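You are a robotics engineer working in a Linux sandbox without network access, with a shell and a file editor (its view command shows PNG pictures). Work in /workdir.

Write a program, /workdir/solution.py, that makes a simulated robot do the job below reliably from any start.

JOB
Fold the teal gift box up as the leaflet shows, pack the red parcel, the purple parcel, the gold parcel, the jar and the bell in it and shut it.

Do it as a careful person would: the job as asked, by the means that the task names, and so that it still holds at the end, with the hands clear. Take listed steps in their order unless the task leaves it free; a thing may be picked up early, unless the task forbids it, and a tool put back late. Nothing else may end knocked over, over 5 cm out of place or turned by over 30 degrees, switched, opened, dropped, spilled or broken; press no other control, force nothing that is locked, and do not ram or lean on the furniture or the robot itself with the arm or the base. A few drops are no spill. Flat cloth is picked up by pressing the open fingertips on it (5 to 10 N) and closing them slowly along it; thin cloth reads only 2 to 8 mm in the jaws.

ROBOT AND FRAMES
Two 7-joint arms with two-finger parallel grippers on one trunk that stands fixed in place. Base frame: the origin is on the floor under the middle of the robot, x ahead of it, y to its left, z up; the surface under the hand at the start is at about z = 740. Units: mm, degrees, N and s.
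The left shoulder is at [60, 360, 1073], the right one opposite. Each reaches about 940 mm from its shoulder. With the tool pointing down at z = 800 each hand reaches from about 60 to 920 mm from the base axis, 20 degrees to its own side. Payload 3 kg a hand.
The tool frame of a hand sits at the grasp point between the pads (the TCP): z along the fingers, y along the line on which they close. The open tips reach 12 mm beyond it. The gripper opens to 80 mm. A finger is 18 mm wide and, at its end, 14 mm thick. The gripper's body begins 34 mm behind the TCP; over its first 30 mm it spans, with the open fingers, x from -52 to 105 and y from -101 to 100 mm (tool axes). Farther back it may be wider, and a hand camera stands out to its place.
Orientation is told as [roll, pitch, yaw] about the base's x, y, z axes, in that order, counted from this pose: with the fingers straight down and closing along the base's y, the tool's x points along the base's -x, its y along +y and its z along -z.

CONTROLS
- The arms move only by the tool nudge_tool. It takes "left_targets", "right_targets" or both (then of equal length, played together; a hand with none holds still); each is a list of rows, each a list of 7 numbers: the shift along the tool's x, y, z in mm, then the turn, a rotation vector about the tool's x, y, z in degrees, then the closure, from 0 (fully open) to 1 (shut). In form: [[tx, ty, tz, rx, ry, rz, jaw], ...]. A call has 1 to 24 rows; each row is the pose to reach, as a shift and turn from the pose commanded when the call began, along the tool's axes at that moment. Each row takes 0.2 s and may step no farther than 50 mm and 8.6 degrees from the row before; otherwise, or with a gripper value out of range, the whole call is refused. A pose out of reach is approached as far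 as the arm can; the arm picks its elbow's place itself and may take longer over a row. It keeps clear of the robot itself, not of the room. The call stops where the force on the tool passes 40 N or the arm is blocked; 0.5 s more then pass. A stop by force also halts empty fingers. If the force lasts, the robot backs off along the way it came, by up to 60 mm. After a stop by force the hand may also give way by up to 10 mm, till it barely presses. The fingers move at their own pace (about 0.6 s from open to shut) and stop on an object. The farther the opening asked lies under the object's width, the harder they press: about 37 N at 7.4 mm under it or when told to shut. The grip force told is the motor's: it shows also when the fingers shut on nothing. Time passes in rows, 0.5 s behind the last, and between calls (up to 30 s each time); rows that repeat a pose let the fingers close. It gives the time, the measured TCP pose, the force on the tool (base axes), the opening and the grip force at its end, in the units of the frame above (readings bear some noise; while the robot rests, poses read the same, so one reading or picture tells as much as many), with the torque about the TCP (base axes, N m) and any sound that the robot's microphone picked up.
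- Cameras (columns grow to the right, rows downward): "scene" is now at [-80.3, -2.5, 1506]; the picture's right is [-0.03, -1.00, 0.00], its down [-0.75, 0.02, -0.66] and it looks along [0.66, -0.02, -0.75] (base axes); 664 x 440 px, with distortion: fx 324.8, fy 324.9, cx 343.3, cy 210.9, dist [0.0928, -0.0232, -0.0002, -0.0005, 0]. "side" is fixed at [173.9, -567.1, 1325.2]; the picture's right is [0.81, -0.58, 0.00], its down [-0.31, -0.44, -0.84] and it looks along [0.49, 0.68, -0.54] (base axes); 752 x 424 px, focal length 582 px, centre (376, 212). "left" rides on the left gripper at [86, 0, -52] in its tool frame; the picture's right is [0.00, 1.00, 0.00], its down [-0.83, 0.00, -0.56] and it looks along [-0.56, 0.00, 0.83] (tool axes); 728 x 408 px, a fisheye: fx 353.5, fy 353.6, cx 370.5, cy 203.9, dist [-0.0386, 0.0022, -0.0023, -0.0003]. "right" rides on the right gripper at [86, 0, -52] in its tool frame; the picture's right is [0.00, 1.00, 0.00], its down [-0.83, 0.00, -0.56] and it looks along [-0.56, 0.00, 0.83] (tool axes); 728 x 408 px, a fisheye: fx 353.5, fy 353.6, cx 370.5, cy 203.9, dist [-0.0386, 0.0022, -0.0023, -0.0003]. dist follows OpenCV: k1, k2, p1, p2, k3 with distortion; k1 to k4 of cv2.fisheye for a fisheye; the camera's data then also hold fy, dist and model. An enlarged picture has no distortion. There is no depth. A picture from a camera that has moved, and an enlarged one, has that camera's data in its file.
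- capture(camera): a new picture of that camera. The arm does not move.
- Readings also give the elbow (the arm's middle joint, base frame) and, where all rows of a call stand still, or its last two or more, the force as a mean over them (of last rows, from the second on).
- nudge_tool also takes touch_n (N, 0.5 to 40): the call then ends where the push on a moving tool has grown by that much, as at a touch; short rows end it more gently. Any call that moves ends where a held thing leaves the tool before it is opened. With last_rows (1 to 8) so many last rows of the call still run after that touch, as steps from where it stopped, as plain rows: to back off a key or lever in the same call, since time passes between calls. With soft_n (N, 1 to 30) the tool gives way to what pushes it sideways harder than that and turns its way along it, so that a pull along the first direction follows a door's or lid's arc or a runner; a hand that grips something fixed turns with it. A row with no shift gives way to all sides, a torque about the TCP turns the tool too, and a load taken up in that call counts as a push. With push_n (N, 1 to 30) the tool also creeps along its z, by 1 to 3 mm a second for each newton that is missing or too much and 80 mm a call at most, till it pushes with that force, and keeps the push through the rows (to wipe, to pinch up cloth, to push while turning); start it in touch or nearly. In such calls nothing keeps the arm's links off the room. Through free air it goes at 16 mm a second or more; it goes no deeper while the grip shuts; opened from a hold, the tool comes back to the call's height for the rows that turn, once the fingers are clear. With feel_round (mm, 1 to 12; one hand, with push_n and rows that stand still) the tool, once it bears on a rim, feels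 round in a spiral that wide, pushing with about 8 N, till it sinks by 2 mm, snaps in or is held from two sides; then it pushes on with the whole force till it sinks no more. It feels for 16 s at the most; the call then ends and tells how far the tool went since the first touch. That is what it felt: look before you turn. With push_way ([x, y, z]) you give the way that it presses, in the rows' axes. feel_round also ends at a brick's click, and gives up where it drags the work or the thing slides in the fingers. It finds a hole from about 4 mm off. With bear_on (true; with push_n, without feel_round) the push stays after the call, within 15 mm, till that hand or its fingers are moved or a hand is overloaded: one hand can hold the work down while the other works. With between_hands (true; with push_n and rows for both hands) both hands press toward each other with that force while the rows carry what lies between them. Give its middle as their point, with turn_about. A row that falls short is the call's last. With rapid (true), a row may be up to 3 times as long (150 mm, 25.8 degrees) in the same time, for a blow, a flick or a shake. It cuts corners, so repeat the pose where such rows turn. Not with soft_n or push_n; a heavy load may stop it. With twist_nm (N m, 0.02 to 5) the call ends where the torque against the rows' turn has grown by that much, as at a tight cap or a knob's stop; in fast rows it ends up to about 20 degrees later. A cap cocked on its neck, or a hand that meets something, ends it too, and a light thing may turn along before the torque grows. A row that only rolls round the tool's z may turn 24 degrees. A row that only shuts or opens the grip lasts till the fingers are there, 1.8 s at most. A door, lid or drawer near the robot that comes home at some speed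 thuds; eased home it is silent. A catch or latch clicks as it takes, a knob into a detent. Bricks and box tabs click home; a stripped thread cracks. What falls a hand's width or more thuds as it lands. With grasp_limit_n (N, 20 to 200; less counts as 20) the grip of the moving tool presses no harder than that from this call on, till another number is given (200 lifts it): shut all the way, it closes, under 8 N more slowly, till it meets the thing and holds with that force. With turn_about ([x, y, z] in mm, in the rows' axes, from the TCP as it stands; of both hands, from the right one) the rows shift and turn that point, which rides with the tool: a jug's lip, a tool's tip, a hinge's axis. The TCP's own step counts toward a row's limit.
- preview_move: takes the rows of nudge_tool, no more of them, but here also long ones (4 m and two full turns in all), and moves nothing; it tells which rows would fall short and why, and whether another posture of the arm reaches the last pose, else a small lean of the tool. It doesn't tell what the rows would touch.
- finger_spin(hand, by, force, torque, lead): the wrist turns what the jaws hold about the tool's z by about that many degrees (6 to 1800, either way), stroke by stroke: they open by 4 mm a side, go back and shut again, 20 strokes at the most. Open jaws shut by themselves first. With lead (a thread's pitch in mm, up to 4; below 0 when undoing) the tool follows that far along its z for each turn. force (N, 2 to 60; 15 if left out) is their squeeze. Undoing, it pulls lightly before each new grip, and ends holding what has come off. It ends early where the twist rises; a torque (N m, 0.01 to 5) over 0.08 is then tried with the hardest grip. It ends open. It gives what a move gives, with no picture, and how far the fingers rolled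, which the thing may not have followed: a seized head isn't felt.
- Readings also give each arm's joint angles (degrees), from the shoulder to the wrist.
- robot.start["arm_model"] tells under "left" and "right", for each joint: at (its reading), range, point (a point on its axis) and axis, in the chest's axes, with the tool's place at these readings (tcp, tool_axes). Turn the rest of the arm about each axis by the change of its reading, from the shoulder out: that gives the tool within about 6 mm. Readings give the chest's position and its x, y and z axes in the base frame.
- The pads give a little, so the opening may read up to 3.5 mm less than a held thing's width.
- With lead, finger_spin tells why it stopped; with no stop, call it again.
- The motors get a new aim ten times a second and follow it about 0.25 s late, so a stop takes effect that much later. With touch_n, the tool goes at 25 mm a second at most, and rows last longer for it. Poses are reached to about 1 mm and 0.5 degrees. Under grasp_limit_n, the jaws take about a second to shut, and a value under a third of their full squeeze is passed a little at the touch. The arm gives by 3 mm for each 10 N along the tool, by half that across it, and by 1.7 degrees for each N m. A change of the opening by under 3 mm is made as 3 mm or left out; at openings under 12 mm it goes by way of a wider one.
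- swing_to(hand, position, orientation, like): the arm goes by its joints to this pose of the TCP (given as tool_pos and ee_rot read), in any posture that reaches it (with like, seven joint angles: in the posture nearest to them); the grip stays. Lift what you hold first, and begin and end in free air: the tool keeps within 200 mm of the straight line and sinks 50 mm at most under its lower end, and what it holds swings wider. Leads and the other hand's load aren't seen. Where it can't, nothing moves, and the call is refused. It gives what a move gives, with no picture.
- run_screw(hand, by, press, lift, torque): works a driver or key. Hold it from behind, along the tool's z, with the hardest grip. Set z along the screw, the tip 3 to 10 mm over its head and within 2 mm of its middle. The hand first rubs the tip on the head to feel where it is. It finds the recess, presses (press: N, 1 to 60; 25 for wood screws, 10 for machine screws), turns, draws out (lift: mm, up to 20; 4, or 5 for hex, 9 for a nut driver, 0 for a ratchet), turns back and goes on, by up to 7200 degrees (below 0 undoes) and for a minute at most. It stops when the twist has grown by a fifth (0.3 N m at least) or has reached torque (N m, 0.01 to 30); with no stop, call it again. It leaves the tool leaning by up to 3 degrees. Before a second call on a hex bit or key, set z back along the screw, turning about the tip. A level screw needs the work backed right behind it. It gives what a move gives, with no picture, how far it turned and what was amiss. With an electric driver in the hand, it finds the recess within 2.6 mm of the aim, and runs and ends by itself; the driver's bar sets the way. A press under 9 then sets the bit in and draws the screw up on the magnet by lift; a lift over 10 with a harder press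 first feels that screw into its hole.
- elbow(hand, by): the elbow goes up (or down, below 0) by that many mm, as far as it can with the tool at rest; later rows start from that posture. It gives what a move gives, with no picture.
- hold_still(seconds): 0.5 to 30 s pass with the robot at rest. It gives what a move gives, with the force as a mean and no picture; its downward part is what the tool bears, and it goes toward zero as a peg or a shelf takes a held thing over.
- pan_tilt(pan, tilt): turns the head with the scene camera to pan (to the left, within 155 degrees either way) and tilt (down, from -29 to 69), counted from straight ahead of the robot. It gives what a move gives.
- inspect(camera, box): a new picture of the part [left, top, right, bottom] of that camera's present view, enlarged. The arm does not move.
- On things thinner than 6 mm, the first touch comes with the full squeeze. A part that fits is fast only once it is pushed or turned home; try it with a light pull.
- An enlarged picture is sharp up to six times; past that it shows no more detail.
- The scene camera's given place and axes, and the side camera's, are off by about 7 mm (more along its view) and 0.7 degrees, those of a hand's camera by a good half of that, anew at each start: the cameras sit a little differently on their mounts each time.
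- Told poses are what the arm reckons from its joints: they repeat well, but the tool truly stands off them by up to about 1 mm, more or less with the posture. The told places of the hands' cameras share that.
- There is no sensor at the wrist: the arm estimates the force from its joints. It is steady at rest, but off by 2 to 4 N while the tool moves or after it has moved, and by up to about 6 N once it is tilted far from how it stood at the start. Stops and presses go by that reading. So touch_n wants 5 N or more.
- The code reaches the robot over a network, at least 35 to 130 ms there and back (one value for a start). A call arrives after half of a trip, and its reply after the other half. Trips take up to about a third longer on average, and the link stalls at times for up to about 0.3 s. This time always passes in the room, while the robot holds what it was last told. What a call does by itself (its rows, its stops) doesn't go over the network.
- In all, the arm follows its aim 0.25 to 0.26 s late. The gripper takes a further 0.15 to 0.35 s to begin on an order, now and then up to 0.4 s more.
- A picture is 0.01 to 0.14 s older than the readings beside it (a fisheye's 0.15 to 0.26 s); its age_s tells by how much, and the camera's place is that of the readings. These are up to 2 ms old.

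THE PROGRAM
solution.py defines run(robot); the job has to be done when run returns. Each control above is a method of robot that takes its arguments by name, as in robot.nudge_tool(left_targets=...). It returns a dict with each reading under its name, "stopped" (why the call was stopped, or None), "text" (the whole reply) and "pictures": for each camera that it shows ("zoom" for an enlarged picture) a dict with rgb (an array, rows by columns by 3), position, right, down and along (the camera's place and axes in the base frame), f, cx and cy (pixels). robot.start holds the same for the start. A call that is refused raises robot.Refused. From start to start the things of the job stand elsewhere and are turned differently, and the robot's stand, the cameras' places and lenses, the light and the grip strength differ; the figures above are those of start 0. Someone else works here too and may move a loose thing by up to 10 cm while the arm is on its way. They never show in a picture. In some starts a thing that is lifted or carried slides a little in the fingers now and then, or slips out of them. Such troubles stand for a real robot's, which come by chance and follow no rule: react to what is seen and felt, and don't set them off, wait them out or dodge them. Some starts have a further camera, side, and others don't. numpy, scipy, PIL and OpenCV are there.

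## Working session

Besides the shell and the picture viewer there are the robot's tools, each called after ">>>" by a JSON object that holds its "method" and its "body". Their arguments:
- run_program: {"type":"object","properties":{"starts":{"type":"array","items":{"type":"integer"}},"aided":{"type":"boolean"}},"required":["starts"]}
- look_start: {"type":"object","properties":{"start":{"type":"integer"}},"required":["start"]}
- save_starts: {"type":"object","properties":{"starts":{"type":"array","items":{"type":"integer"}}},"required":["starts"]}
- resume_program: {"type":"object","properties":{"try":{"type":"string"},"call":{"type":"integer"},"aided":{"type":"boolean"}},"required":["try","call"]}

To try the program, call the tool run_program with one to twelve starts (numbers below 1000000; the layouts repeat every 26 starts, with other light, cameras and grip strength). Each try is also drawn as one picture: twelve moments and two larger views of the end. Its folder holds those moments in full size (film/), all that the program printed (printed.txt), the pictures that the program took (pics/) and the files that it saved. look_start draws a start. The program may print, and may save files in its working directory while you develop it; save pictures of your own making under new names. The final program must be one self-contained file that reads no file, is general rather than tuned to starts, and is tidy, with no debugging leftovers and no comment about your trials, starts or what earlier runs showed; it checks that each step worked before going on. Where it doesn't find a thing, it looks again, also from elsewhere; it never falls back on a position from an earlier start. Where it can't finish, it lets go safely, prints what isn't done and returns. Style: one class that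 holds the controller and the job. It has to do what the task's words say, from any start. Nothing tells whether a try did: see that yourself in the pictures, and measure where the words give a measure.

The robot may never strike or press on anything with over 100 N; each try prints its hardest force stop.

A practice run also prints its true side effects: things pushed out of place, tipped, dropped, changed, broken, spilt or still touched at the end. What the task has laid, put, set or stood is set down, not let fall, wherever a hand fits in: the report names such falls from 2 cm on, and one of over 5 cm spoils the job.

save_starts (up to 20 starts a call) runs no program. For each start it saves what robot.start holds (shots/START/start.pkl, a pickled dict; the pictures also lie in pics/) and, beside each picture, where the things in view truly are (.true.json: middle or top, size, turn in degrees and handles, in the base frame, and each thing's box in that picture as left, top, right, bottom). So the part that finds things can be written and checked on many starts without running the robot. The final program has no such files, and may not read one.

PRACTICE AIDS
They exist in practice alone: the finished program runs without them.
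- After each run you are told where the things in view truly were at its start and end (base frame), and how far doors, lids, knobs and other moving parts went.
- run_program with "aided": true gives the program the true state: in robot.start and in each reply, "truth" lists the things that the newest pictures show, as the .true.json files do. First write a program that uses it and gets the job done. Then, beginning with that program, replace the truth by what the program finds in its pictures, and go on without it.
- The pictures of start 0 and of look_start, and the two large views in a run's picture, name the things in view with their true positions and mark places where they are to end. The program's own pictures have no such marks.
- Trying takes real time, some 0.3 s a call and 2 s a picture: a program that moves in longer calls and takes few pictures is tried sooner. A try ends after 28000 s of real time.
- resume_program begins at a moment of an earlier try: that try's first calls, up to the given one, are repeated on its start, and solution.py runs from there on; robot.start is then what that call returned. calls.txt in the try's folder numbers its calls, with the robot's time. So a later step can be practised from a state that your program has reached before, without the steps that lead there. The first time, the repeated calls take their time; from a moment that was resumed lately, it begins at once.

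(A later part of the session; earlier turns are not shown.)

```bash
cd /workdir; cat src/e_move.py; cat src/d_table.py
```

```text
    # ------------------------------------------------------------------ moving

    def reading(self, hand, name):
        return np.array(self.state[f'{HAND[hand]}_{name}'], float)

    def opening(self, hand):
        return float(self.reading(hand, 'gripper_width'))

    def squeeze(self, hand):
        return float(self.reading(hand, 'grip_force'))

    def measured(self, hand):
        axes = Rotation.from_euler('xyz', self.reading(hand, 'ee_rot'), degrees=True).as_matrix()
        return self.reading(hand, 'tool_pos'), axes @ DOWN, self.opening(hand)

    def at(self, point, axes, opening, way=U, reach=0, up=0):
        """The waypoint that brings a point of the hand to a point in the box frame.

        The hand's point lies `up` above the fingertips and `reach` from their middle, along
        whichever of the tool's x and y lies nearer to `way`.
        """
        along = way @ axes[:, :2]
        index = abs(along).argmax()
        offset = np.sign(along[index]) * reach * axes[:, index] + (TIP - up) * axes[:, 2]
        box = turn(Z, self.place[2])
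        return vec(*self.place[:2], TABLE) + box @ (point - offset), box @ axes, opening

    @staticmethod
    def tilt_and_yaw(hand, axes):
        """Tool axes as a tilt and a yaw, the yaw counted within that wrist's range."""
        axis = np.cross(axes[:, 2], Z)
        size = np.linalg.norm(axis)
        tilt = axis / max(size, 1e-9) * np.degrees(np.arctan2(size, -axes[2, 2]))
        level = turn(tilt, -1) @ axes @ DOWN
        least = 65 * hand - 175
        yaw = np.degrees(np.arctan2(level[1, 0], level[0, 0]))
        return vec(*tilt[:2], (yaw - least) % 360 + least)

    def between(self, hand, start, end, count):
        """Even steps from one waypoint to another, round the arm's own shoulder.

        The jaws get their order at once.
        """
        parts = np.linspace(*[np.r_[position, self.tilt_and_yaw(hand, axes)]
                              for position, axes, _ in (start, end)], count + 1)
        ways = parts[:, :2] - SHOULDER[hand]
        radii = np.linalg.norm(ways, axis=1, keepdims=True)
        parts[:, :2] += unit(ways) * np.maximum(np.linspace(*np.minimum(radii[[0, -1]], 420),
                                                            count + 1) - radii, 0)
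        return [(part[:3], turn((*part[3:5], 0), 1) @ tool(part[5]), end[2]) for part in parts]

    def rows(self, ways, step, swing):
        """The hands' ways, cut into rows that are short enough and played together."""
        rows = {hand: [self.aim[hand]] for hand in ways}
        for ends in zip(*ways.values()):
            count = 1
            for hand, end in zip(ways, ends):
                positions, axes, _ = zip(*self.between(hand, rows[hand][-1], end, 8))
                turns = Rotation.from_matrix(axes)
                angle = 8 * np.degrees((turns[:-1].inv() * turns[1:]).magnitude().max())
                length = 8 * np.linalg.norm(np.diff(positions, axis=0), axis=1).max()
                count = max(count, int(max(angle / swing, length / step) + 0.999))
            for hand, end in zip(ways, ends):
                rows[hand] += self.between(hand, rows[hand][-1], end, count)[1:]
        return {hand: row[1:] for hand, row in rows.items()}

    def nudge(self, rows, **options):
        targets = {}
        for hand, row in rows.items():
            origin, frame, _ = self.aim[hand]
            targets[f'{HAND[hand]}_targets'] = [
                np.r_[(position - origin) @ frame,
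                      Rotation.from_matrix(frame.T @ axes).as_rotvec(degrees=True),
                      np.clip(1 - opening / 80, 0, 1)].tolist() for position, axes, opening in row]
        self.state = self.robot.nudge_tool(**targets, **options)
        self.clicks += self.state['text'].count('click')
        self.strength = max(self.strength, *map(self.squeeze, HAND))
        halted = self.state['stopped'] or 'short by' in self.state['text']
        for hand, row in rows.items():
            self.aim[hand] = (*self.measured(hand)[:2], row[-1][2]) if halted else row[-1]

    def move(self, ways, step=40, swing=8.2, holding=False, **options):
        """Take each hand through its waypoints, all at the same pace.

        A stop is a trouble, unless card that was only being pushed has slid off the fingers.
        """
        rows = self.rows(ways, step, swing)
        while any(rows.values()):
            batch = {hand: row[:BATCH] for hand, row in rows.items()}
            self.nudge(batch, **options)
            stop, done = self.state['stopped'], BATCH
            if stop:
                check('left the tool' in stop and not holding, stop)
                done = max(int(re.search(r'\d+|$', stop).group() or 1) - 1, 1)
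            else:
                check(all(np.linalg.norm(self.aim[hand][0] - row[-1][0]) < 15
                          for hand, row in batch.items()), 'a pose is out of reach')
            rows = self.rows({hand: row[done:] for hand, row in rows.items()}, step, swing + 0.2)

    def go(self, hand, *waypoints, **options):
        self.move({hand: waypoints}, **options)

    def lower(self, hand, waypoint):
        """Feel down to a waypoint; tells how far over it the hand has met something.

        The force reading wavers in motion, so a touch counts only if it comes twice at one height.
        """
        met = np.inf
        while True:
            self.nudge(self.rows({hand: [waypoint]}, 3, 8), touch_n=9)
            over, stop = self.aim[hand][0][2] - waypoint[0][2], self.state['stopped']
            check('left the tool' not in (stop or ''), stop)
            if not stop or over < 1 or met - over < 2:
                return max(over, 0)
            met = over

    def wait(self, seconds):
        self.state = self.robot.hold_still(seconds=seconds)

    def rise(self, hand, height):
        lift = max(TABLE + height - self.aim[hand][0][2], 0)
        self.go(hand, raised(self.aim[hand], lift / 10), raised(self.aim[hand], lift))

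    def set_elbow(self, hand, swivel=0):
        """Stand an elbow upright or swing it outward by up to an angle, while the hand stays."""
        position, axes, _ = self.aim[hand]
        arm, joints = self.arms[hand], self.reading(hand, 'joint angles')

        def misfit(angles):
            frame, shift, points = np.eye(3), vec(*self.state['chest position']), []
            for point, axis, change in zip(arm['point'], arm['axis'], angles - arm['at']):
                points.append(frame @ point + shift)
                frame = frame @ turn(axis, change)
                shift = points[-1] - frame @ point
            line = unit(points[4] - points[0])
            aside = turn(line, hand * swivel) @ unit(np.cross(line, Z))
            return np.r_[frame @ arm['tcp'] + shift - position, (points[3] - points[0]) @ aside / 5,
                         200 * (frame @ np.transpose(arm['tool_axes']) - axes).ravel()]

        way = position[:2] - SHOULDER[hand]
        heading = hand * np.degrees(np.arctan2(way[1], way[0]))
        seed = vec(heading - 1.6 * swivel, 10 + swivel, 2 * swivel, joints[3], -swivel, 55, 0)
        seed[6] = min(range(-200, 120, 20),
                      key=lambda roll: abs(misfit(np.r_[seed[:6], roll])).sum())
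        like = least_squares(misfit, seed, bounds=np.transpose(arm['range']), max_nfev=25).x
        possible = beyond(like[6], *arm['range'][6] + vec(15, -15)) == 0 or not swivel
        if possible and abs(like - joints).max() > 12:
            orientation = Rotation.from_matrix(axes @ DOWN).as_euler('xyz', degrees=True)
            try:
                self.state = self.robot.swing_to(
                    hand=HAND[hand], position=position.tolist(), orientation=orientation.tolist(),
                    like=like.tolist())
            except self.robot.Refused:
                possible = False
        if swivel and not possible:
            self.set_elbow(hand, max(swivel - 17, 0))

    def park(self, *hands):
        """Take hands up and out of the head camera's view of the table; lift their force limit."""
        self.move({hand: [raised(self.aim[hand], max(TABLE + 240 - self.aim[hand][0][2], 0)),
                          (PARKED[hand], tool(0), 80)] for hand in hands}, grasp_limit_n=200)
        for hand in hands:
            self.set_elbow(hand)

    def back_off(self, *hands):
        """Loosen the grips and draw the hands out of the work."""
        for hand in hands:
            position, axes, opening = self.measured(hand)
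            if position[2] < TABLE + 280:
                loose = position + 2 * Z, axes, min(opening + 8, 80)
                self.aim[hand] = position, axes, opening
                drawn = (position - 45 * axes[:, 2] + 25 * Z, *loose[1:])
                self.nudge(self.rows({hand: [loose] * 3 + [drawn, raised(drawn, 50)]}, 20, 8))
                self.aim[hand] = self.measured(hand)

    def attempt(self, step, *arguments):
        """Run a step; if it goes wrong, say so and back off."""
        try:
            step(*arguments)
        except Exception as trouble:
            print(f'{step.__name__}: {trouble}')
            self.back_off(*HAND)
            return False
        return True
    # ------------------------------------------------------------------ seeing the table

    def survey(self):
        """From the overview: the table's front edge, its right end and what stands in the way."""
        xs, ys = GRID[:, 0, 0], GRID[0, :, 1]
        colour = self.sample(self.overview, self.overview['colour'], GRID)
        warmth = np.log((colour[..., 0] + 8) / (colour[..., 2] + 8))
        light = colour.mean(-1)
        near = abs(ys - self.place[1]) < 330
        beside = (abs(xs - self.place[0]) < 150)[:, None] & near & (warmth > 0.1)
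        warmth -= np.median(warmth[beside])
        light /= np.median(light[beside])
        wood = (warmth > -0.18) & (light > 0.8)
        lower_rim = xs[(wood[:, near].mean(1) > 0.3).argmax()] - CELL / 2
        eye = self.camera(self.overview)[0]
        self.edge = lower_rim + (lower_rim - eye[0]) * TABLE_THICKNESS / (eye[2] - TABLE)
        top = abs(xs - self.edge - 250) < 240
        grey = (np.median(warmth[top], 0) < -0.18) | (np.median(light[top], 0) < 0.4)
        self.table_end = ys[grey & (ys < self.place[1] - 300)].max(initial=ys[0])
        leftmost = max(panel[:, 1].max() for panel in self.panels(self.place))
        other = (warmth < -0.15) | (light < 0.5)
        taken = other[abs(xs - self.edge - 170) < 150].sum(0) * CELL > 16
        free = ys[taken & (ys > leftmost + 25)].min(initial=leftmost + 165) - 15
        self.things['left side'] = vec(self.edge, free + 500, 0), vec(900, 500, 60), 0
        paper = (warmth < -0.2) & (light > 0.8) & (self.sample(
            self.overview, self.overview['teal'], GRID)[..., 1] < 0.2)
        paper &= (abs(xs - self.edge - 450) < 150)[:, None] & (ys > self.table_end + 30)
        paper = cv2.morphologyEx(np.uint8(paper), cv2.MORPH_OPEN, np.ones((3, 3), np.uint8))
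        labels = cv2.connectedComponents(paper)[1]
        ahead = labels[:, near][paper[:, near] > 0]
        if ahead.size:
            sheet = np.float32(GRID[labels == np.bincount(ahead).argmax(), :2])
            hull = cv2.approxPolyDP(cv2.convexHull(sheet), 6, True)[:, 0]
            start, end = min(zip(hull, np.roll(hull, -1, 0)), key=lambda e: e[1][1] - e[0][1])
            yaw = np.degrees(np.arctan2(end[0] - start[0], start[1] - end[1]))
            middle = (start + end) / 2 + 200 * vec(cos(yaw), sin(yaw))
            half = vec(203, np.linalg.norm(end - start) / 2 + 5, 270)
            self.things['leaflet'] = vec(*middle, yaw), half, LEAFLET_SLOPE

    def gap(self, name, points):
        """How far each point keeps from a thing that stands on the table."""
        place, half, slope = self.things[name]
        local = (points - vec(*place[:2], TABLE)) @ turn(Z, place[2])
        local[..., 0] -= slope * local[..., 2]
        return (abs(local) - half).max(-1)

    def clearance(self, points, but=()):
        return np.min([self.gap(name, points) for name in self.things if name not in but], 0)

    @staticmethod
    def likeness(view, name):
        """For each pixel, 1 where it has a present's colour, 0 on a glint and -1 elsewhere."""
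        hue, hue_range, least = PRESENTS[name][1]
        image = cv2.GaussianBlur(view['colour'], (0, 0), 0.7)
        tone, saturation, _ = np.moveaxis(cv2.cvtColor(image + 3, cv2.COLOR_RGB2HSV), -1, 0)
        off = abs((tone - hue + 180) % 360 - 180)
        match = np.minimum((saturation - least) * 12, (hue_range - off) / 4)
        return np.where((image.max(-1) > 240) & (match < 0), 0, np.clip(match, -1, 1))

    @staticmethod
    def body(name, place, lift=0):
        return PRESENTS[name][0] @ turn(Z, place[2]).T + vec(*place[:2], TABLE + lift)

    def match_present(self, name, view, gain, guesses, lift=0):
        """Where a present covers the most of its colour, and the share of it that is seen."""
        distance = np.linalg.norm(vec(*guesses[0][:2], TABLE) - view['position'])
        soft = cv2.GaussianBlur(gain, (0, 0), 2 * view['f'] / distance)

        def score(place):
            return self.cover(view, soft, [self.body(name, place, lift)])

        place = self.climb(score, self.climb(score, max(guesses, key=score), (8, 8, 12)), (2, 2, 3))
        seen, full = (self.cover(view, image, [self.body(name, place, lift)])
                      for image in (gain > 0, np.ones_like(gain)))
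        return place, seen / max(full, 1)

    def search_present(self, name, view, region):
        """The likeliest place of a present in a region of the table, or None."""
        gain = self.likeness(view, name)
        if name == 'bell' and 'gold parcel' in self.things:
            hull = self.project(view, self.body('gold parcel', self.things['gold parcel'][0], 2))
            cv2.fillConvexPoly(gain, cv2.convexHull(np.int32(hull)), -1)
        size = int(PRESENTS[name][0][:, 0].max() * 1.6 / CELL) | 1
        plan = cv2.blur(np.maximum(self.sample(view, gain, GRID + 20 * Z), 0), (size, size))
        x, y, _ = GRID[np.unravel_index((plan * region).argmax(), plan.shape)]
        place, share = self.match_present(name, view, gain,
                                          [vec(x, y, yaw) for yaw in range(0, 180, 15)])
        return place if share > 0.4 else None

    def note_present(self, name, place):
        self.things[name] = place, abs(PRESENTS[name][0]).max(0), 0
```

```bash
cd /workdir; cat src/f_place.py; cat src/k_shut.py; cat dev.py; grep -n "" runs/120_start3124/calls.txt | sed -n '480,560p' | cut -c1-200
```

```text
    # ------------------------------------------------------------------ placing the box

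    @staticmethod
    def laid_at(zone, places):
        """Points of the box frame as they lie in the room, at each place."""
        return np.array([zone @ turn(Z, yaw).T + vec(x, y, TABLE) for x, y, yaw in places])

    def crowding(self, zone, places, margin=14):
        """How far each other thing comes within a margin of a zone of the box, at each place."""
        points = self.laid_at(zone, places)
        return {name: np.maximum(margin - self.gap(name, points).min(1), 0)
                for name in self.things if name not in [*BOX, *self.packed]}

    @staticmethod
    def stretch(hand, u, v, places):
        """How far a point of the box is from a shoulder, at each place."""
        x, y, yaw = np.transpose(places)
        return np.hypot(x + u * cos(yaw) - v * sin(yaw) - SHOULDER[hand][0],
                        y + u * sin(yaw) + v * cos(yaw) - SHOULDER[hand][1])

    def handiest(self, grips, *places, v=0):
        """Of some pairs of hand and u, the first that is in easy reach at all these places."""
        return min(grips, key=lambda grip: beyond(self.stretch(*grip, v, places), 335, 765).max())

    def best_place(self, zone, depth, ideal, reach, yaws=(-90,)):
        """The place that suits a stage best; the box's own one, if that is nearly as good."""
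        xs = self.edge + np.arange(depth[0], depth[1] + 1, 5)
        places = np.array([self.place] + [(x, y, yaw) for x in xs for y in range(0, 440, 8)
                                          for yaw in yaws])
        cost = (8 * (beyond(places[:, 0] - self.edge, *depth) + beyond(places[:, 2], -94, -86))
                + 0.3 * np.linalg.norm(places[:, :2] - ideal, axis=1))
        for point, span in reach.items():
            cost += 8 * beyond(self.stretch(*point, places), *span)
        for name, crowding in self.crowding(zone, places).items():
            cost += 10 * np.minimum(crowding, IN_THE_WAY if name in PRESENTS else np.inf)
        best = places[cost.argmin()]
        return self.place if cost[0] < cost.min() + 45 or self.distance(best) < 14 else best

    def path_to(self, goal, hand, side):
        """Places from the box's own to a goal, bowed so as to keep clear of other things."""
        count = int(max(abs(goal[2] - self.place[2]) / 6, self.distance(goal) / 25)) + 2
        share = np.linspace(0, 1, count + 1)[1:, None]
        zone = self.rim[1][self.rim[3]]

        def cost(path):
            own, other = (self.stretch(arm, side * SIDE_U, 0, path) for arm in (hand, -hand))
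            cramp = np.maximum(330 - own, 0) + 8 * np.maximum(250 - other, 0)
            brush = sum(self.crowding(zone, path, 20).values())
            overhang = np.maximum(self.edge + 50 - path[:, 0], 0)
            detour = abs(np.diff([self.place, *path], axis=0))
            return (5 * brush + cramp + overhang).sum() + 0.1 * detour.sum()

        line = self.place + (goal - self.place) * share
        return min((line + sin(180 * share ** late) * (dx, dy, 0) for late in (1, 2)
                    for dx in range(-120, 61, 30) for dy in range(-60, 91, 30)), key=cost)

    def drag(self, hand, side, goal):
        """Hold the blank by a raised side and take it to a place; leave an upright side upright."""
        def pose(out, height, opening, inward=0):
            bend = turn(V, -side * inward)
            return self.at(side * SIDE_U * U + bend @ vec(side * out, 0, height),
                           bend @ tool(90 * hand), opening)

        angle = self.hover_side(hand, side)
        check(angle > 36, f'the {SIDE[side]} lies too flat')
        middle = SIDE_HEIGHT * cos(angle) / 2 - 4
        self.go(hand, pose(middle, 55, 64))
        self.confirm()
        self.go(hand, pose(middle, 36, 64), pose(middle, 14, 64))
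        self.go(hand, *[pose(middle * share, height, 0) for share, height in (
            (0.8, 14), (0.6, 14), (0.4, 17), (0.2, 21), (0, 25), (0, 28))])
        check(1.2 < self.opening(hand) < 7, 'the side is not in the grip')
        waypoints = []
        for self.place in self.path_to(goal, hand, side):
            waypoints.append(pose(0, 31, 0))
        self.go(hand, *waypoints, pose(0, 27, 0), pose(0, 25, 0), step=25, holding=True)
        inward = 14 * (angle > 75)
        if inward:
            self.go(hand, pose(0, 24, 0, inward), swing=4, holding=True)
        self.go(hand, *[pose(0, 25, 40, inward)] * 2, pose(0, 100, 40))
        self.shift_box(-5 * side * (not inward))

    def at_front(self, hand, height, opening):
        return self.at(vec(60 * hand, FRONT_V + 3.4, height), tool(90 + 90 * hand, -8), opening)

    def take_tray(self, hand, height):
        """Grip the tray by its locked front wall, with the fingertips at a height."""
        opening = 21 if self.packed else 30
        self.hover({hand: self.at_front(hand, 110, opening)})
        self.go(hand, self.at_front(hand, 55, opening))
        self.confirm()
        self.go(hand, self.at_front(hand, height + 2, opening),
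                *[self.at_front(hand, height, 0)] * 3)
        check(7 < self.opening(hand) < 12, 'the front wall is not in the grip')

    def slide(self, hand, goal):
        """Hold the tray by its front wall and take it to a place."""
        self.take_tray(hand, 26)
        self.place = goal
        self.go(hand, self.at_front(hand, 27, 0), self.at_front(hand, 26, 0),
                step=16, swing=3, holding=True)
        self.go(hand, *[self.at_front(hand, height, 21) for height in (25.5, 25.5, 25.5, 85)])

    def settle(self, stage, creases=None):
        """See where everything stands now, and make the box lie well for a stage."""
        movable = list(PRESENTS)
        for _ in range(9):
            self.park(*HAND)
            sides = {side: name for side, name in SIDE.items() if self.angle[name] > 36}
            self.look(creases or {name: (36, 84) for name in sides.values()
                                  if self.angle[name] < 80})
            self.search_presents()
            goal = self.best_place(**stage)
            crowding = self.crowding(stage['zone'], [goal])
            name = next((name for name in movable if crowding.get(name, 0) > IN_THE_WAY), None)
            if not sides or (goal is self.place and not name):
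                return
            if name:
                movable.remove(name)
                self.set_aside(name, *self.fetch(name), stage['zone'], goal)
            elif self.clicks:
                hand, _ = self.handiest([(1, 60), (-1, -60)], self.place, goal, v=FRONT_V)
                self.slide(hand, goal)
            else:
                grips = [(way * side, side * SIDE_U) for way in (1, -1) for side in sides]
                hand, u = self.handiest(grips, self.place, goal)
                self.drag(hand, np.sign(u), goal)
        check(False, 'the box does not stay in its place')

    # ------------------------------------------------------------------ shutting

    def at_corner(self, side, slope, wing, out=0, lift=0):
        """A wing's free edge on the outer pad, with the other fingertip on the lid."""
        pitch = min(25, 170 - slope)
        wall = min(self.angle['back wall'] + (slope - 126) / 2, 90)
        hinge, along, normal = self.lid_frame(wall, slope)
        deep = WING_WIDTH * sin(wing) - 1.5 * cos(wing)
        ledge = 9 * cos(pitch) + 9 * sin(pitch) - 3
        roll = np.degrees(np.arctan2(ledge, 80) + np.arcsin((deep + 1.5) / np.hypot(ledge, 80)))
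        edge = WING_U + WING_WIDTH * cos(wing) + 1.5 * sin(wing) + out
        return self.at(hinge + 98 * along + side * edge * U + (deep - lift) * normal,
                       turn(along, -side * roll) @ turn(U, slope - 180 + pitch) @ tool(90),
                       80, side * U, 40, 9)

    def tip_lid(self):
        """Push the lid over with the left hand; the right is a stop in front of the tray."""
        def stop(out, height=30):
            return self.at(vec(-50, FRONT_V - 1.5 - out, height), turn(U, 22) @ tool(90),
                           80, V, 8.5)

        def push(slope):
            hinge, along, normal = self.lid_frame(min(slope - bend, 90), slope)
            lean = (70 - slope) / 3.5
            up = max(slope, 90 + lean)
            depth = np.interp(slope, (52, 95, 126), (6, 20, 14)) * vec(0, cos(up), sin(up))
            point = hinge + (FLAP_V - LID_V) * along - 1.5 * normal - depth - 75 * U
            return self.at(point, turn(U, lean) @ tool(90), 0, -V, 9)

        bend = np.clip(self.angle['lid'], 0, 46)
        start = min(self.angle['back wall'] + bend, 126) - 7
        self.go(1, stop(25, 100), stop(15))
        self.go(-1, raised(push(start), 75), push(start))
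        self.confirm()
        self.go(1, stop(1), step=8)
        self.angle.update({'back wall': 70, 'lid': 30})
        self.go(-1, *map(push, np.linspace(start, 138, int((138 - start) / 6) + 2)))
        self.wait(2)
        self.go(-1, push(132), push(126))
        self.go(1, stop(12), stop(35, 45), self.at(vec(230, -110, 100), tool(100), 80),
                *[self.at(vec(240, 40, 160), tool(90), 80)] * 2)
        away = raised(push(124), 20), raised(push(122), 60)
        self.angle.update({'back wall': min(126 - bend, 89), 'lid': max(bend, 37)})
        self.look({'lid': (20, 75)})
        check(self.angle['back wall'] + self.angle['lid'] > 118, 'the lid has not come over')
        self.go(1, *[self.at_corner(1, 126, 52, out, lift) for out, lift in CORNER_APPROACH])
        self.go(-1, *away, self.at(vec(-200, 70, 220), tool(60), 80))
        self.set_elbow(-1)
        self.go(-1, *[self.at_corner(-1, 126, 52, out, lift) for out, lift in CORNER_APPROACH])

    def enter_wings(self):
        """Press both wings in and lower the lid till they stand between the sides."""
        def both(*poses):
            self.move({side: [self.at_corner(side, *pose) for pose in poses] for side in HAND})

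        both((126, 52, 0), (126, 58, -1), (126, 66, -1.5), (126, 74, -2), (126, 82, -2),
             (127, 89, -3))
        self.shift_box(2.5)
        both(*[(slope, 89, -4.5) for slope in range(127, 149, 3)], (148, 89, 4), (148, 89, 13),
             (150, 89, 24), (154, 89, 24), (157, 89, 24))
        self.go(1, self.at_corner(1, 156, 89, 24, 10), *[self.at_corner(1, 156, 89, 50, 60)] * 2)
        self.angle.update({'back wall': 90, 'lid': 66, 'left wing': 87, 'right wing': 87})

    def tuck_flap(self):
        """Bend the flap in behind the front wall and press the lid home."""
        def stop(out, height=42):
            lean = np.interp(self.stretch(-1, 15, 85, self.place), (630, 680), (-37, -28))
            return self.at(vec(15, BACK_V + 1.5 + out, height), turn(U, lean) @ tool(-90),
                           80, -V, 8.5)

        def tuck(slope, flap, bite=0, lift=0, roll=11):
            hinge, along, _ = self.lid_frame(90, slope)
            point = hinge + (FLAP_V - LID_V) * along + vec(
                25, 26 * cos(flap) + 1.5 * sin(flap) + bite,
                26 * sin(flap) - 1.5 * cos(flap) + lift)
            return self.at(point, turn(U, roll) @ tool(180, -6), 50, -V, 25)

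        def home(roll, height):
            return self.at(vec(25, FRONT_V, height), turn(U, roll) @ tool(180, -6), 80, -V, 40)

        def aside(waypoint):
            return (waypoint[0] - 110 * turn(Z, self.place[2]) @ U, *waypoint[1:])

        def pressed(*poses):
            self.move({-1: [stop(-0.6 * pose[2]) for pose in poses],
                       1: [tuck(*pose) for pose in poses]})

        leave = self.at_corner(-1, 156, 89, 24, 10), self.at_corner(-1, 156, 89, 60, 60)
        self.look({'lid': (55, 75)})
        self.go(1, self.at(vec(150, -40, 180), tool(150), 50))
        self.set_elbow(1)
        self.go(1, *[
            tuck(157, 217, bite, lift, 6) for bite, lift in ((-8, 70), (-8, 25), (-7, 6), (-6, 0))])
        self.go(-1, *leave, self.at(vec(-190, 130, 140), tool(0, -10), 80))
        self.set_elbow(-1, SWIVEL)
        self.go(-1, aside(stop(15, 70)), stop(12, 50), stop(1))
        pressed((157, 217, 0, 0, 7), (157, 226, 1, 0, 8), (157, 235, 2, 0, 9), (157, 245, 3, 0, 10),
                (157.5, 255, 4), (158, 262, 5), (159, 268, 5))
        pressed((162, 268, 5), (164, 268, 5), (166, 268, 4.5), (167.5, 268, 4))
        self.move({-1: [stop(-2)] * 3, 1: [(*tuck(167.5, 268, 4)[:2], 80)] * 3})
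        self.go(-1, stop(8), aside(stop(12, 80)), self.at(vec(-220, 60, 150), tool(-10), 80))
        self.go(1, *[home(9 - 4 * step, 51 + step) for step in range(5)])
        self.wait(3)
        self.go(1, home(-7, 60), home(-5, 70), home(0, 110),
                self.at(vec(170, -110, 130), tool(140), 80))
        self.angle.update({'back wall': 88, 'lid': 92, 'flap': 88})

    def lid_is_shut(self):
        """Measure the lid, starting from each of the ways in which it may stand."""
        self.station({1: self.at(vec(150, -130, 140), tool(130), 80),
                      -1: self.at(vec(-190, 100, 280), tool(60), 80)})
        self.overview = self.take('scene')
        noted, guesses = self.place, self.around(90, range(-24, 25, 12))
        views, fits = self.views(), []
        for wall, lid, flap, wing in LID_STANCES:
            self.angle = stance = {**self.angle, 'back wall': wall, 'lid': lid, 'flap': flap,
                                   'left wing': wing, 'right wing': wing}
            for self.place in (noted, self.search_box(self.overview, guesses)):
                self.angle = dict(stance)
                self.match_box(views, {'lid': (lid - 16, lid + 16),
                                       'back wall': (wall - 8, wall + 8)})
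                fits.append((sum(self.support.values()), self.place, self.angle))
        _, self.place, self.angle = max(fits, key=lambda fit: fit[0])
        self.confirm()
        return self.angle['back wall'] + self.angle['lid'] > 174

    def shut(self):
        if not self.lid_is_shut() and self.angle['back wall'] < 70:
            self.settle(SHUTTING)
        if not self.lid_is_shut():
            self.tip_lid()
            self.enter_wings()
            self.tuck_flap()
            check(self.lid_is_shut(), 'the lid stands open')
"""Dev wrapper round final.py: logs (log.txt = steps, full.txt = calls), state pickles for resuming."""
import sys, pickle, inspect, time, traceback, re, os
sys.path.insert(0,'/workdir')
import final
from final import *
np.set_printoptions(precision=0,suppress=True,linewidth=250)
def w(f,*a):
    with open(f,'a') as h: print(*a,file=h)
def log(*a): w('log.txt',*a); w('full.txt',*a)
SKIP={'nudge','move','go','wait','rise','take','views','call','<lambda>','<genexpr>','<listcomp>','attempt','insist','both','pressed','sweep','run','main','resume','start'}
def where():
    f=sys._getframe(2); out=[]
    while f and len(out)<1:
        if f.f_code.co_filename.endswith('final.py') and f.f_code.co_name not in SKIP: out.append(f'{f.f_code.co_name}:{f.f_lineno}')
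        f=f.f_back
    return out[0] if out else '-'
SHORT={'right side':'RS','left side':'LS','right front ear':'RF','right back ear':'RB','left front ear':'LF','left back ear':'LB','front wall':'FW','wall top':'WT','inner wall':'IW','back wall':'BW','lid':'LID','right lid wing':'RW','left lid wing':'LW','lid flap':'FL','right wing':'RW','left wing':'LW','flap':'FL'}
def I(a): return '('+' '.join(f'{x:.0f}' for x in a)+')'
class Proxy:
    def __init__(s,robot,n=0):
        s.r=robot; s.n=n; s.start=robot.start; s.Refused=robot.Refused; s.truth={}; s.t=robot.start.get('time_s',0); s.job=None; s.note(robot.start); s.fresh=[]
    def note(s,r):
        s.fresh=[]
        for t in r.get('truth') or []:
            k=t['name'].replace('teal gift box ',''); s.truth[k]=t; s.fresh.append(k)
        s.t=r.get('time_s',s.t)
    def __getattr__(s,name):
        def call(**k):
            s.n+=1; tag=where()
            try: r=getattr(s.r,name)(**k)
            except s.Refused as e: log(f'#{s.n} {tag} REFUSED {e}'); raise
            s.note(r)
            with open('trace.pkl','ab') as f: pickle.dump((s.n,tag,name,k,{a:b for a,b in r.items() if a not in('pictures',)}),f)
            if 'left_tool_pos' in r and name not in('capture','inspect'):
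                o=f'#{s.n} t{s.t:.0f} {tag}'
                for h in('left','right'):
                    if k.get(h+'_targets') or k.get('hand')==h or name=='hold_still':
                        p=np.array(r[h+'_tool_pos']); j=s.job; q=(p-vec(*j.place[:2],740))@turn(Z,j.place[2])
                        o+=f" {h[0].upper()}{I(q)} F{I(np.array(r[h+'_wrist_force'])@turn(Z,j.place[2]))} w{r[h+'_gripper_width']:.1f} g{r[h+'_grip_force']:.0f} q{I(r[h+'_joint angles'])}"
                m=re.search(r'heard[^\n]*',r['text']); o+=' '+m.group() if m else ''
                o+=' '+s.angles()
                w('full.txt',o)
                m=re.search(r'[^\n.;]*short by[^\n]*',r['text'])
                if r['stopped'] or m: log(f"  #{s.n} {tag} STOP {(r['stopped'] or m.group())[:140]}")
            return r
        return call
    def angles(s): return ' '.join(f"{SHORT[k]}{s.truth[k]['now']:.0f}" for k in s.fresh if k in SHORT and 'now' in s.truth[k])
class Dev(GiftBoxJob):
    def __init__(s,robot,n=0):
        p=Proxy(robot,n); p.job=s; p.start={'arm_model':{'left':0,'right':0},**p.start}; super().__init__(p)
    def err(s):
        b=s.robot.truth.get('teal gift box')
        if not b: return ''
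        d=(s.place[:2]-b['centre'][:2])@turn(Z,s.place[2])[:2,:2]
        return f"err({d[0]:.1f} {d[1]:.1f} {(s.place[2]-b['yaw']+180)%360-180:.1f})"
    def match_box(s,views,creases):
        t=time.process_time(); share=super().match_box(views,creases); s.share=share; s.cpu=time.process_time()-t
        return share
    def look(s,creases=None):
        before=s.place; n=s.robot.n+1
        w('looks.txt',n); pickle.dump((s.place,s.angle,s.mount,creases,dict(s.robot.truth),s.tint),open(f'look_{n}.pkl','wb'))
        try: return super().look(creases)
        finally:
            T={SHORT[k]:t['now'] for k,t in s.robot.truth.items() if k in SHORT and 'now' in t}
            log(f"  #{n} {'conf' if sys._getframe(1).f_code.co_name=='confirm' else 'look'} {I(s.place)} d{I((s.place-before)@turn(Z,s.place[2]))} sh{s.share:.2f} {s.err()} "+' '.join(f"{SHORT[k]}{s.angle[k]:.0f}/{T.get(SHORT[k],np.nan):.0f}" for k in creases or {}))
    def take(s,camera,points=None):
        v=super().take(camera,points); pickle.dump({k:x for k,x in v.items() if k not in('rgb','teal','colour')},open(f'view_{s.robot.n}.pkl','wb')); w('views.txt',s.robot.n); return v
    def see_present(s,name,view,region):
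        off=super().see_present(name,view,region); t=s.robot.truth.get(name); place=s.things[name][0] if off<1e9 else None
        w('full.txt',f'  #{s.robot.n} see {name} {view["camera"]} off{off:.0f}',f"{I(place)} err {I(place[:2]-t['centre'][:2])} {(place[2]-t.get('yaw',0)+90)%180-90:.0f}" if t and place is not None else ''); return off
    def lid_is_shut(s):
        r=super().lid_is_shut(); T={SHORT[k]:t['now'] for k,t in s.robot.truth.items() if k in SHORT and 'now' in t}
        log(f"  #{s.robot.n} shut? {r} BW{s.angle['back wall']:.0f}/{T.get('BW',np.nan):.0f} LID{s.angle['lid']:.0f}/{T.get('LID',np.nan):.0f} FL/{T.get('FL',np.nan):.0f}"); return r
    def best_place(s,zone,**a):
        p=super().best_place(zone,**a); log(f'  {"stay" if p is s.place else "place"} {I(p)} margin {99-max(c.max() for c in s.crowding(zone,[p],99).values()):.0f} edge {s.edge:.0f}'); return p
    def attempt(s,step,*a):
        d={k:v for k,v in s.__dict__.items() if k not in('robot','overview')}; d['state']={k:v for k,v in s.state.items() if k!='pictures'}
        d['overview']=s.overview and {k:(v if k not in('rgb','teal','colour') else None) for k,v in s.overview.items()}
        pickle.dump(d,open(f'state_{s.robot.n}.pkl','wb'))
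        args=' '.join(str(x) if np.isscalar(x) else I(x) for x in a); log(f'#{s.robot.n} t{s.robot.t:.0f} {step.__name__} {args}')
        return super().attempt(step,*a)
final.print=lambda *a:log('!!',*a)
def guarded(f):
    try: f()
    except Exception: log(traceback.format_exc()[-900:]); print('EXCEPTION',traceback.format_exc()[-300:])
def start(robot,main=None):
    s=Dev(robot); guarded(lambda:main(s) if main else s.run()); log(f'end #{s.robot.n} t{s.robot.t:.0f}')
def resume(robot,folder,n,main):
    s=Dev(robot,n); d=pickle.load(open(f'/workdir/runs/{folder}/state_{n}.pkl','rb')); s.__dict__.update(d); s.state={**d['state'],**robot.start}
    if s.overview: s.overview['rgb']=np.zeros((440,664,3),np.uint8)
    guarded(lambda:main(s)); log(f'end #{s.robot.n} t{s.robot.t:.0f}')
480:480 732.5 s nudge_tool
481:481 734.1 s nudge_tool
482:482 735.3 s nudge_tool
483:483 738.5 s nudge_tool
484:484 738.5 s inspect
485:485 738.6 s capture
486:486 738.7 s capture
487:487 738.9 s capture
488:488 741.0 s nudge_tool
489:489 743.5 s nudge_tool
490:490 749.1 s nudge_tool
491:491 751.3 s swing_to
492:492 751.4 s inspect
493:493 751.4 s capture
494:494 751.6 s capture
495:495 752.8 s nudge_tool
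496:496 756.6 s nudge_tool
497:497 756.6 s capture
498:498 757.7 s nudge_tool
499:499 757.8 s capture
500:500 759.2 s nudge_tool
501:501 759.3 s capture
502:502 760.7 s nudge_tool
503:503 760.8 s capture
504:504 763.4 s nudge_tool
505:505 767.8 s nudge_tool
506:506 767.9 s inspect
507:507 768.0 s capture
508:508 768.1 s capture
509:509 772.2 s nudge_tool
510:510 772.3 s capture
511:511 776.3 s nudge_tool
512:512 781.3 s nudge_tool
513:513 781.4 s capture
514:514 785.6 s nudge_tool
515:515 786.6 s nudge_tool
516:516 791.5 s nudge_tool
517:517 791.6 s capture
518:518 794.5 s nudge_tool
519:519 794.6 s capture
520:520 797.3 s nudge_tool
521:521 802.1 s nudge_tool
522:522 803.9 s nudge_tool
523:523 805.2 s swing_to
524:524 805.3 s inspect
525:525 805.4 s capture
526:526 805.5 s capture
527:527 810.5 s nudge_tool
528:528 812.8 s swing_to
529:529 812.9 s inspect
530:530 813.0 s capture
531:531 813.1 s capture
532:532 813.3 s capture
533:533 814.2 s inspect
534:534 814.2 s capture
535:535 814.3 s capture
536:536 815.4 s nudge_tool
537:537 815.5 s inspect
538:538 815.6 s capture
539:539 815.7 s capture
540:540 817.2 s nudge_tool
541:541 820.8 s nudge_tool
542:542 822.6 s nudge_tool
543:543 827.7 s nudge_tool
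544:544 829.1 s swing_to
545:545 829.2 s inspect
546:546 829.3 s capture
547:547 834.1 s nudge_tool
548:548 835.7 s swing_to
549:549 835.8 s inspect
550:550 835.9 s capture
551:551 837.0 s nudge_tool
552:552 837.0 s inspect
553:553 837.1 s capture
554:554 838.6 s nudge_tool
555:555 840.9 s nudge_tool
556:556 842.9 s nudge_tool
557:557 848.5 s nudge_tool
558:558 849.4 s nudge_tool
559:559 851.3 s swing_to
560:560 851.4 s inspect
```

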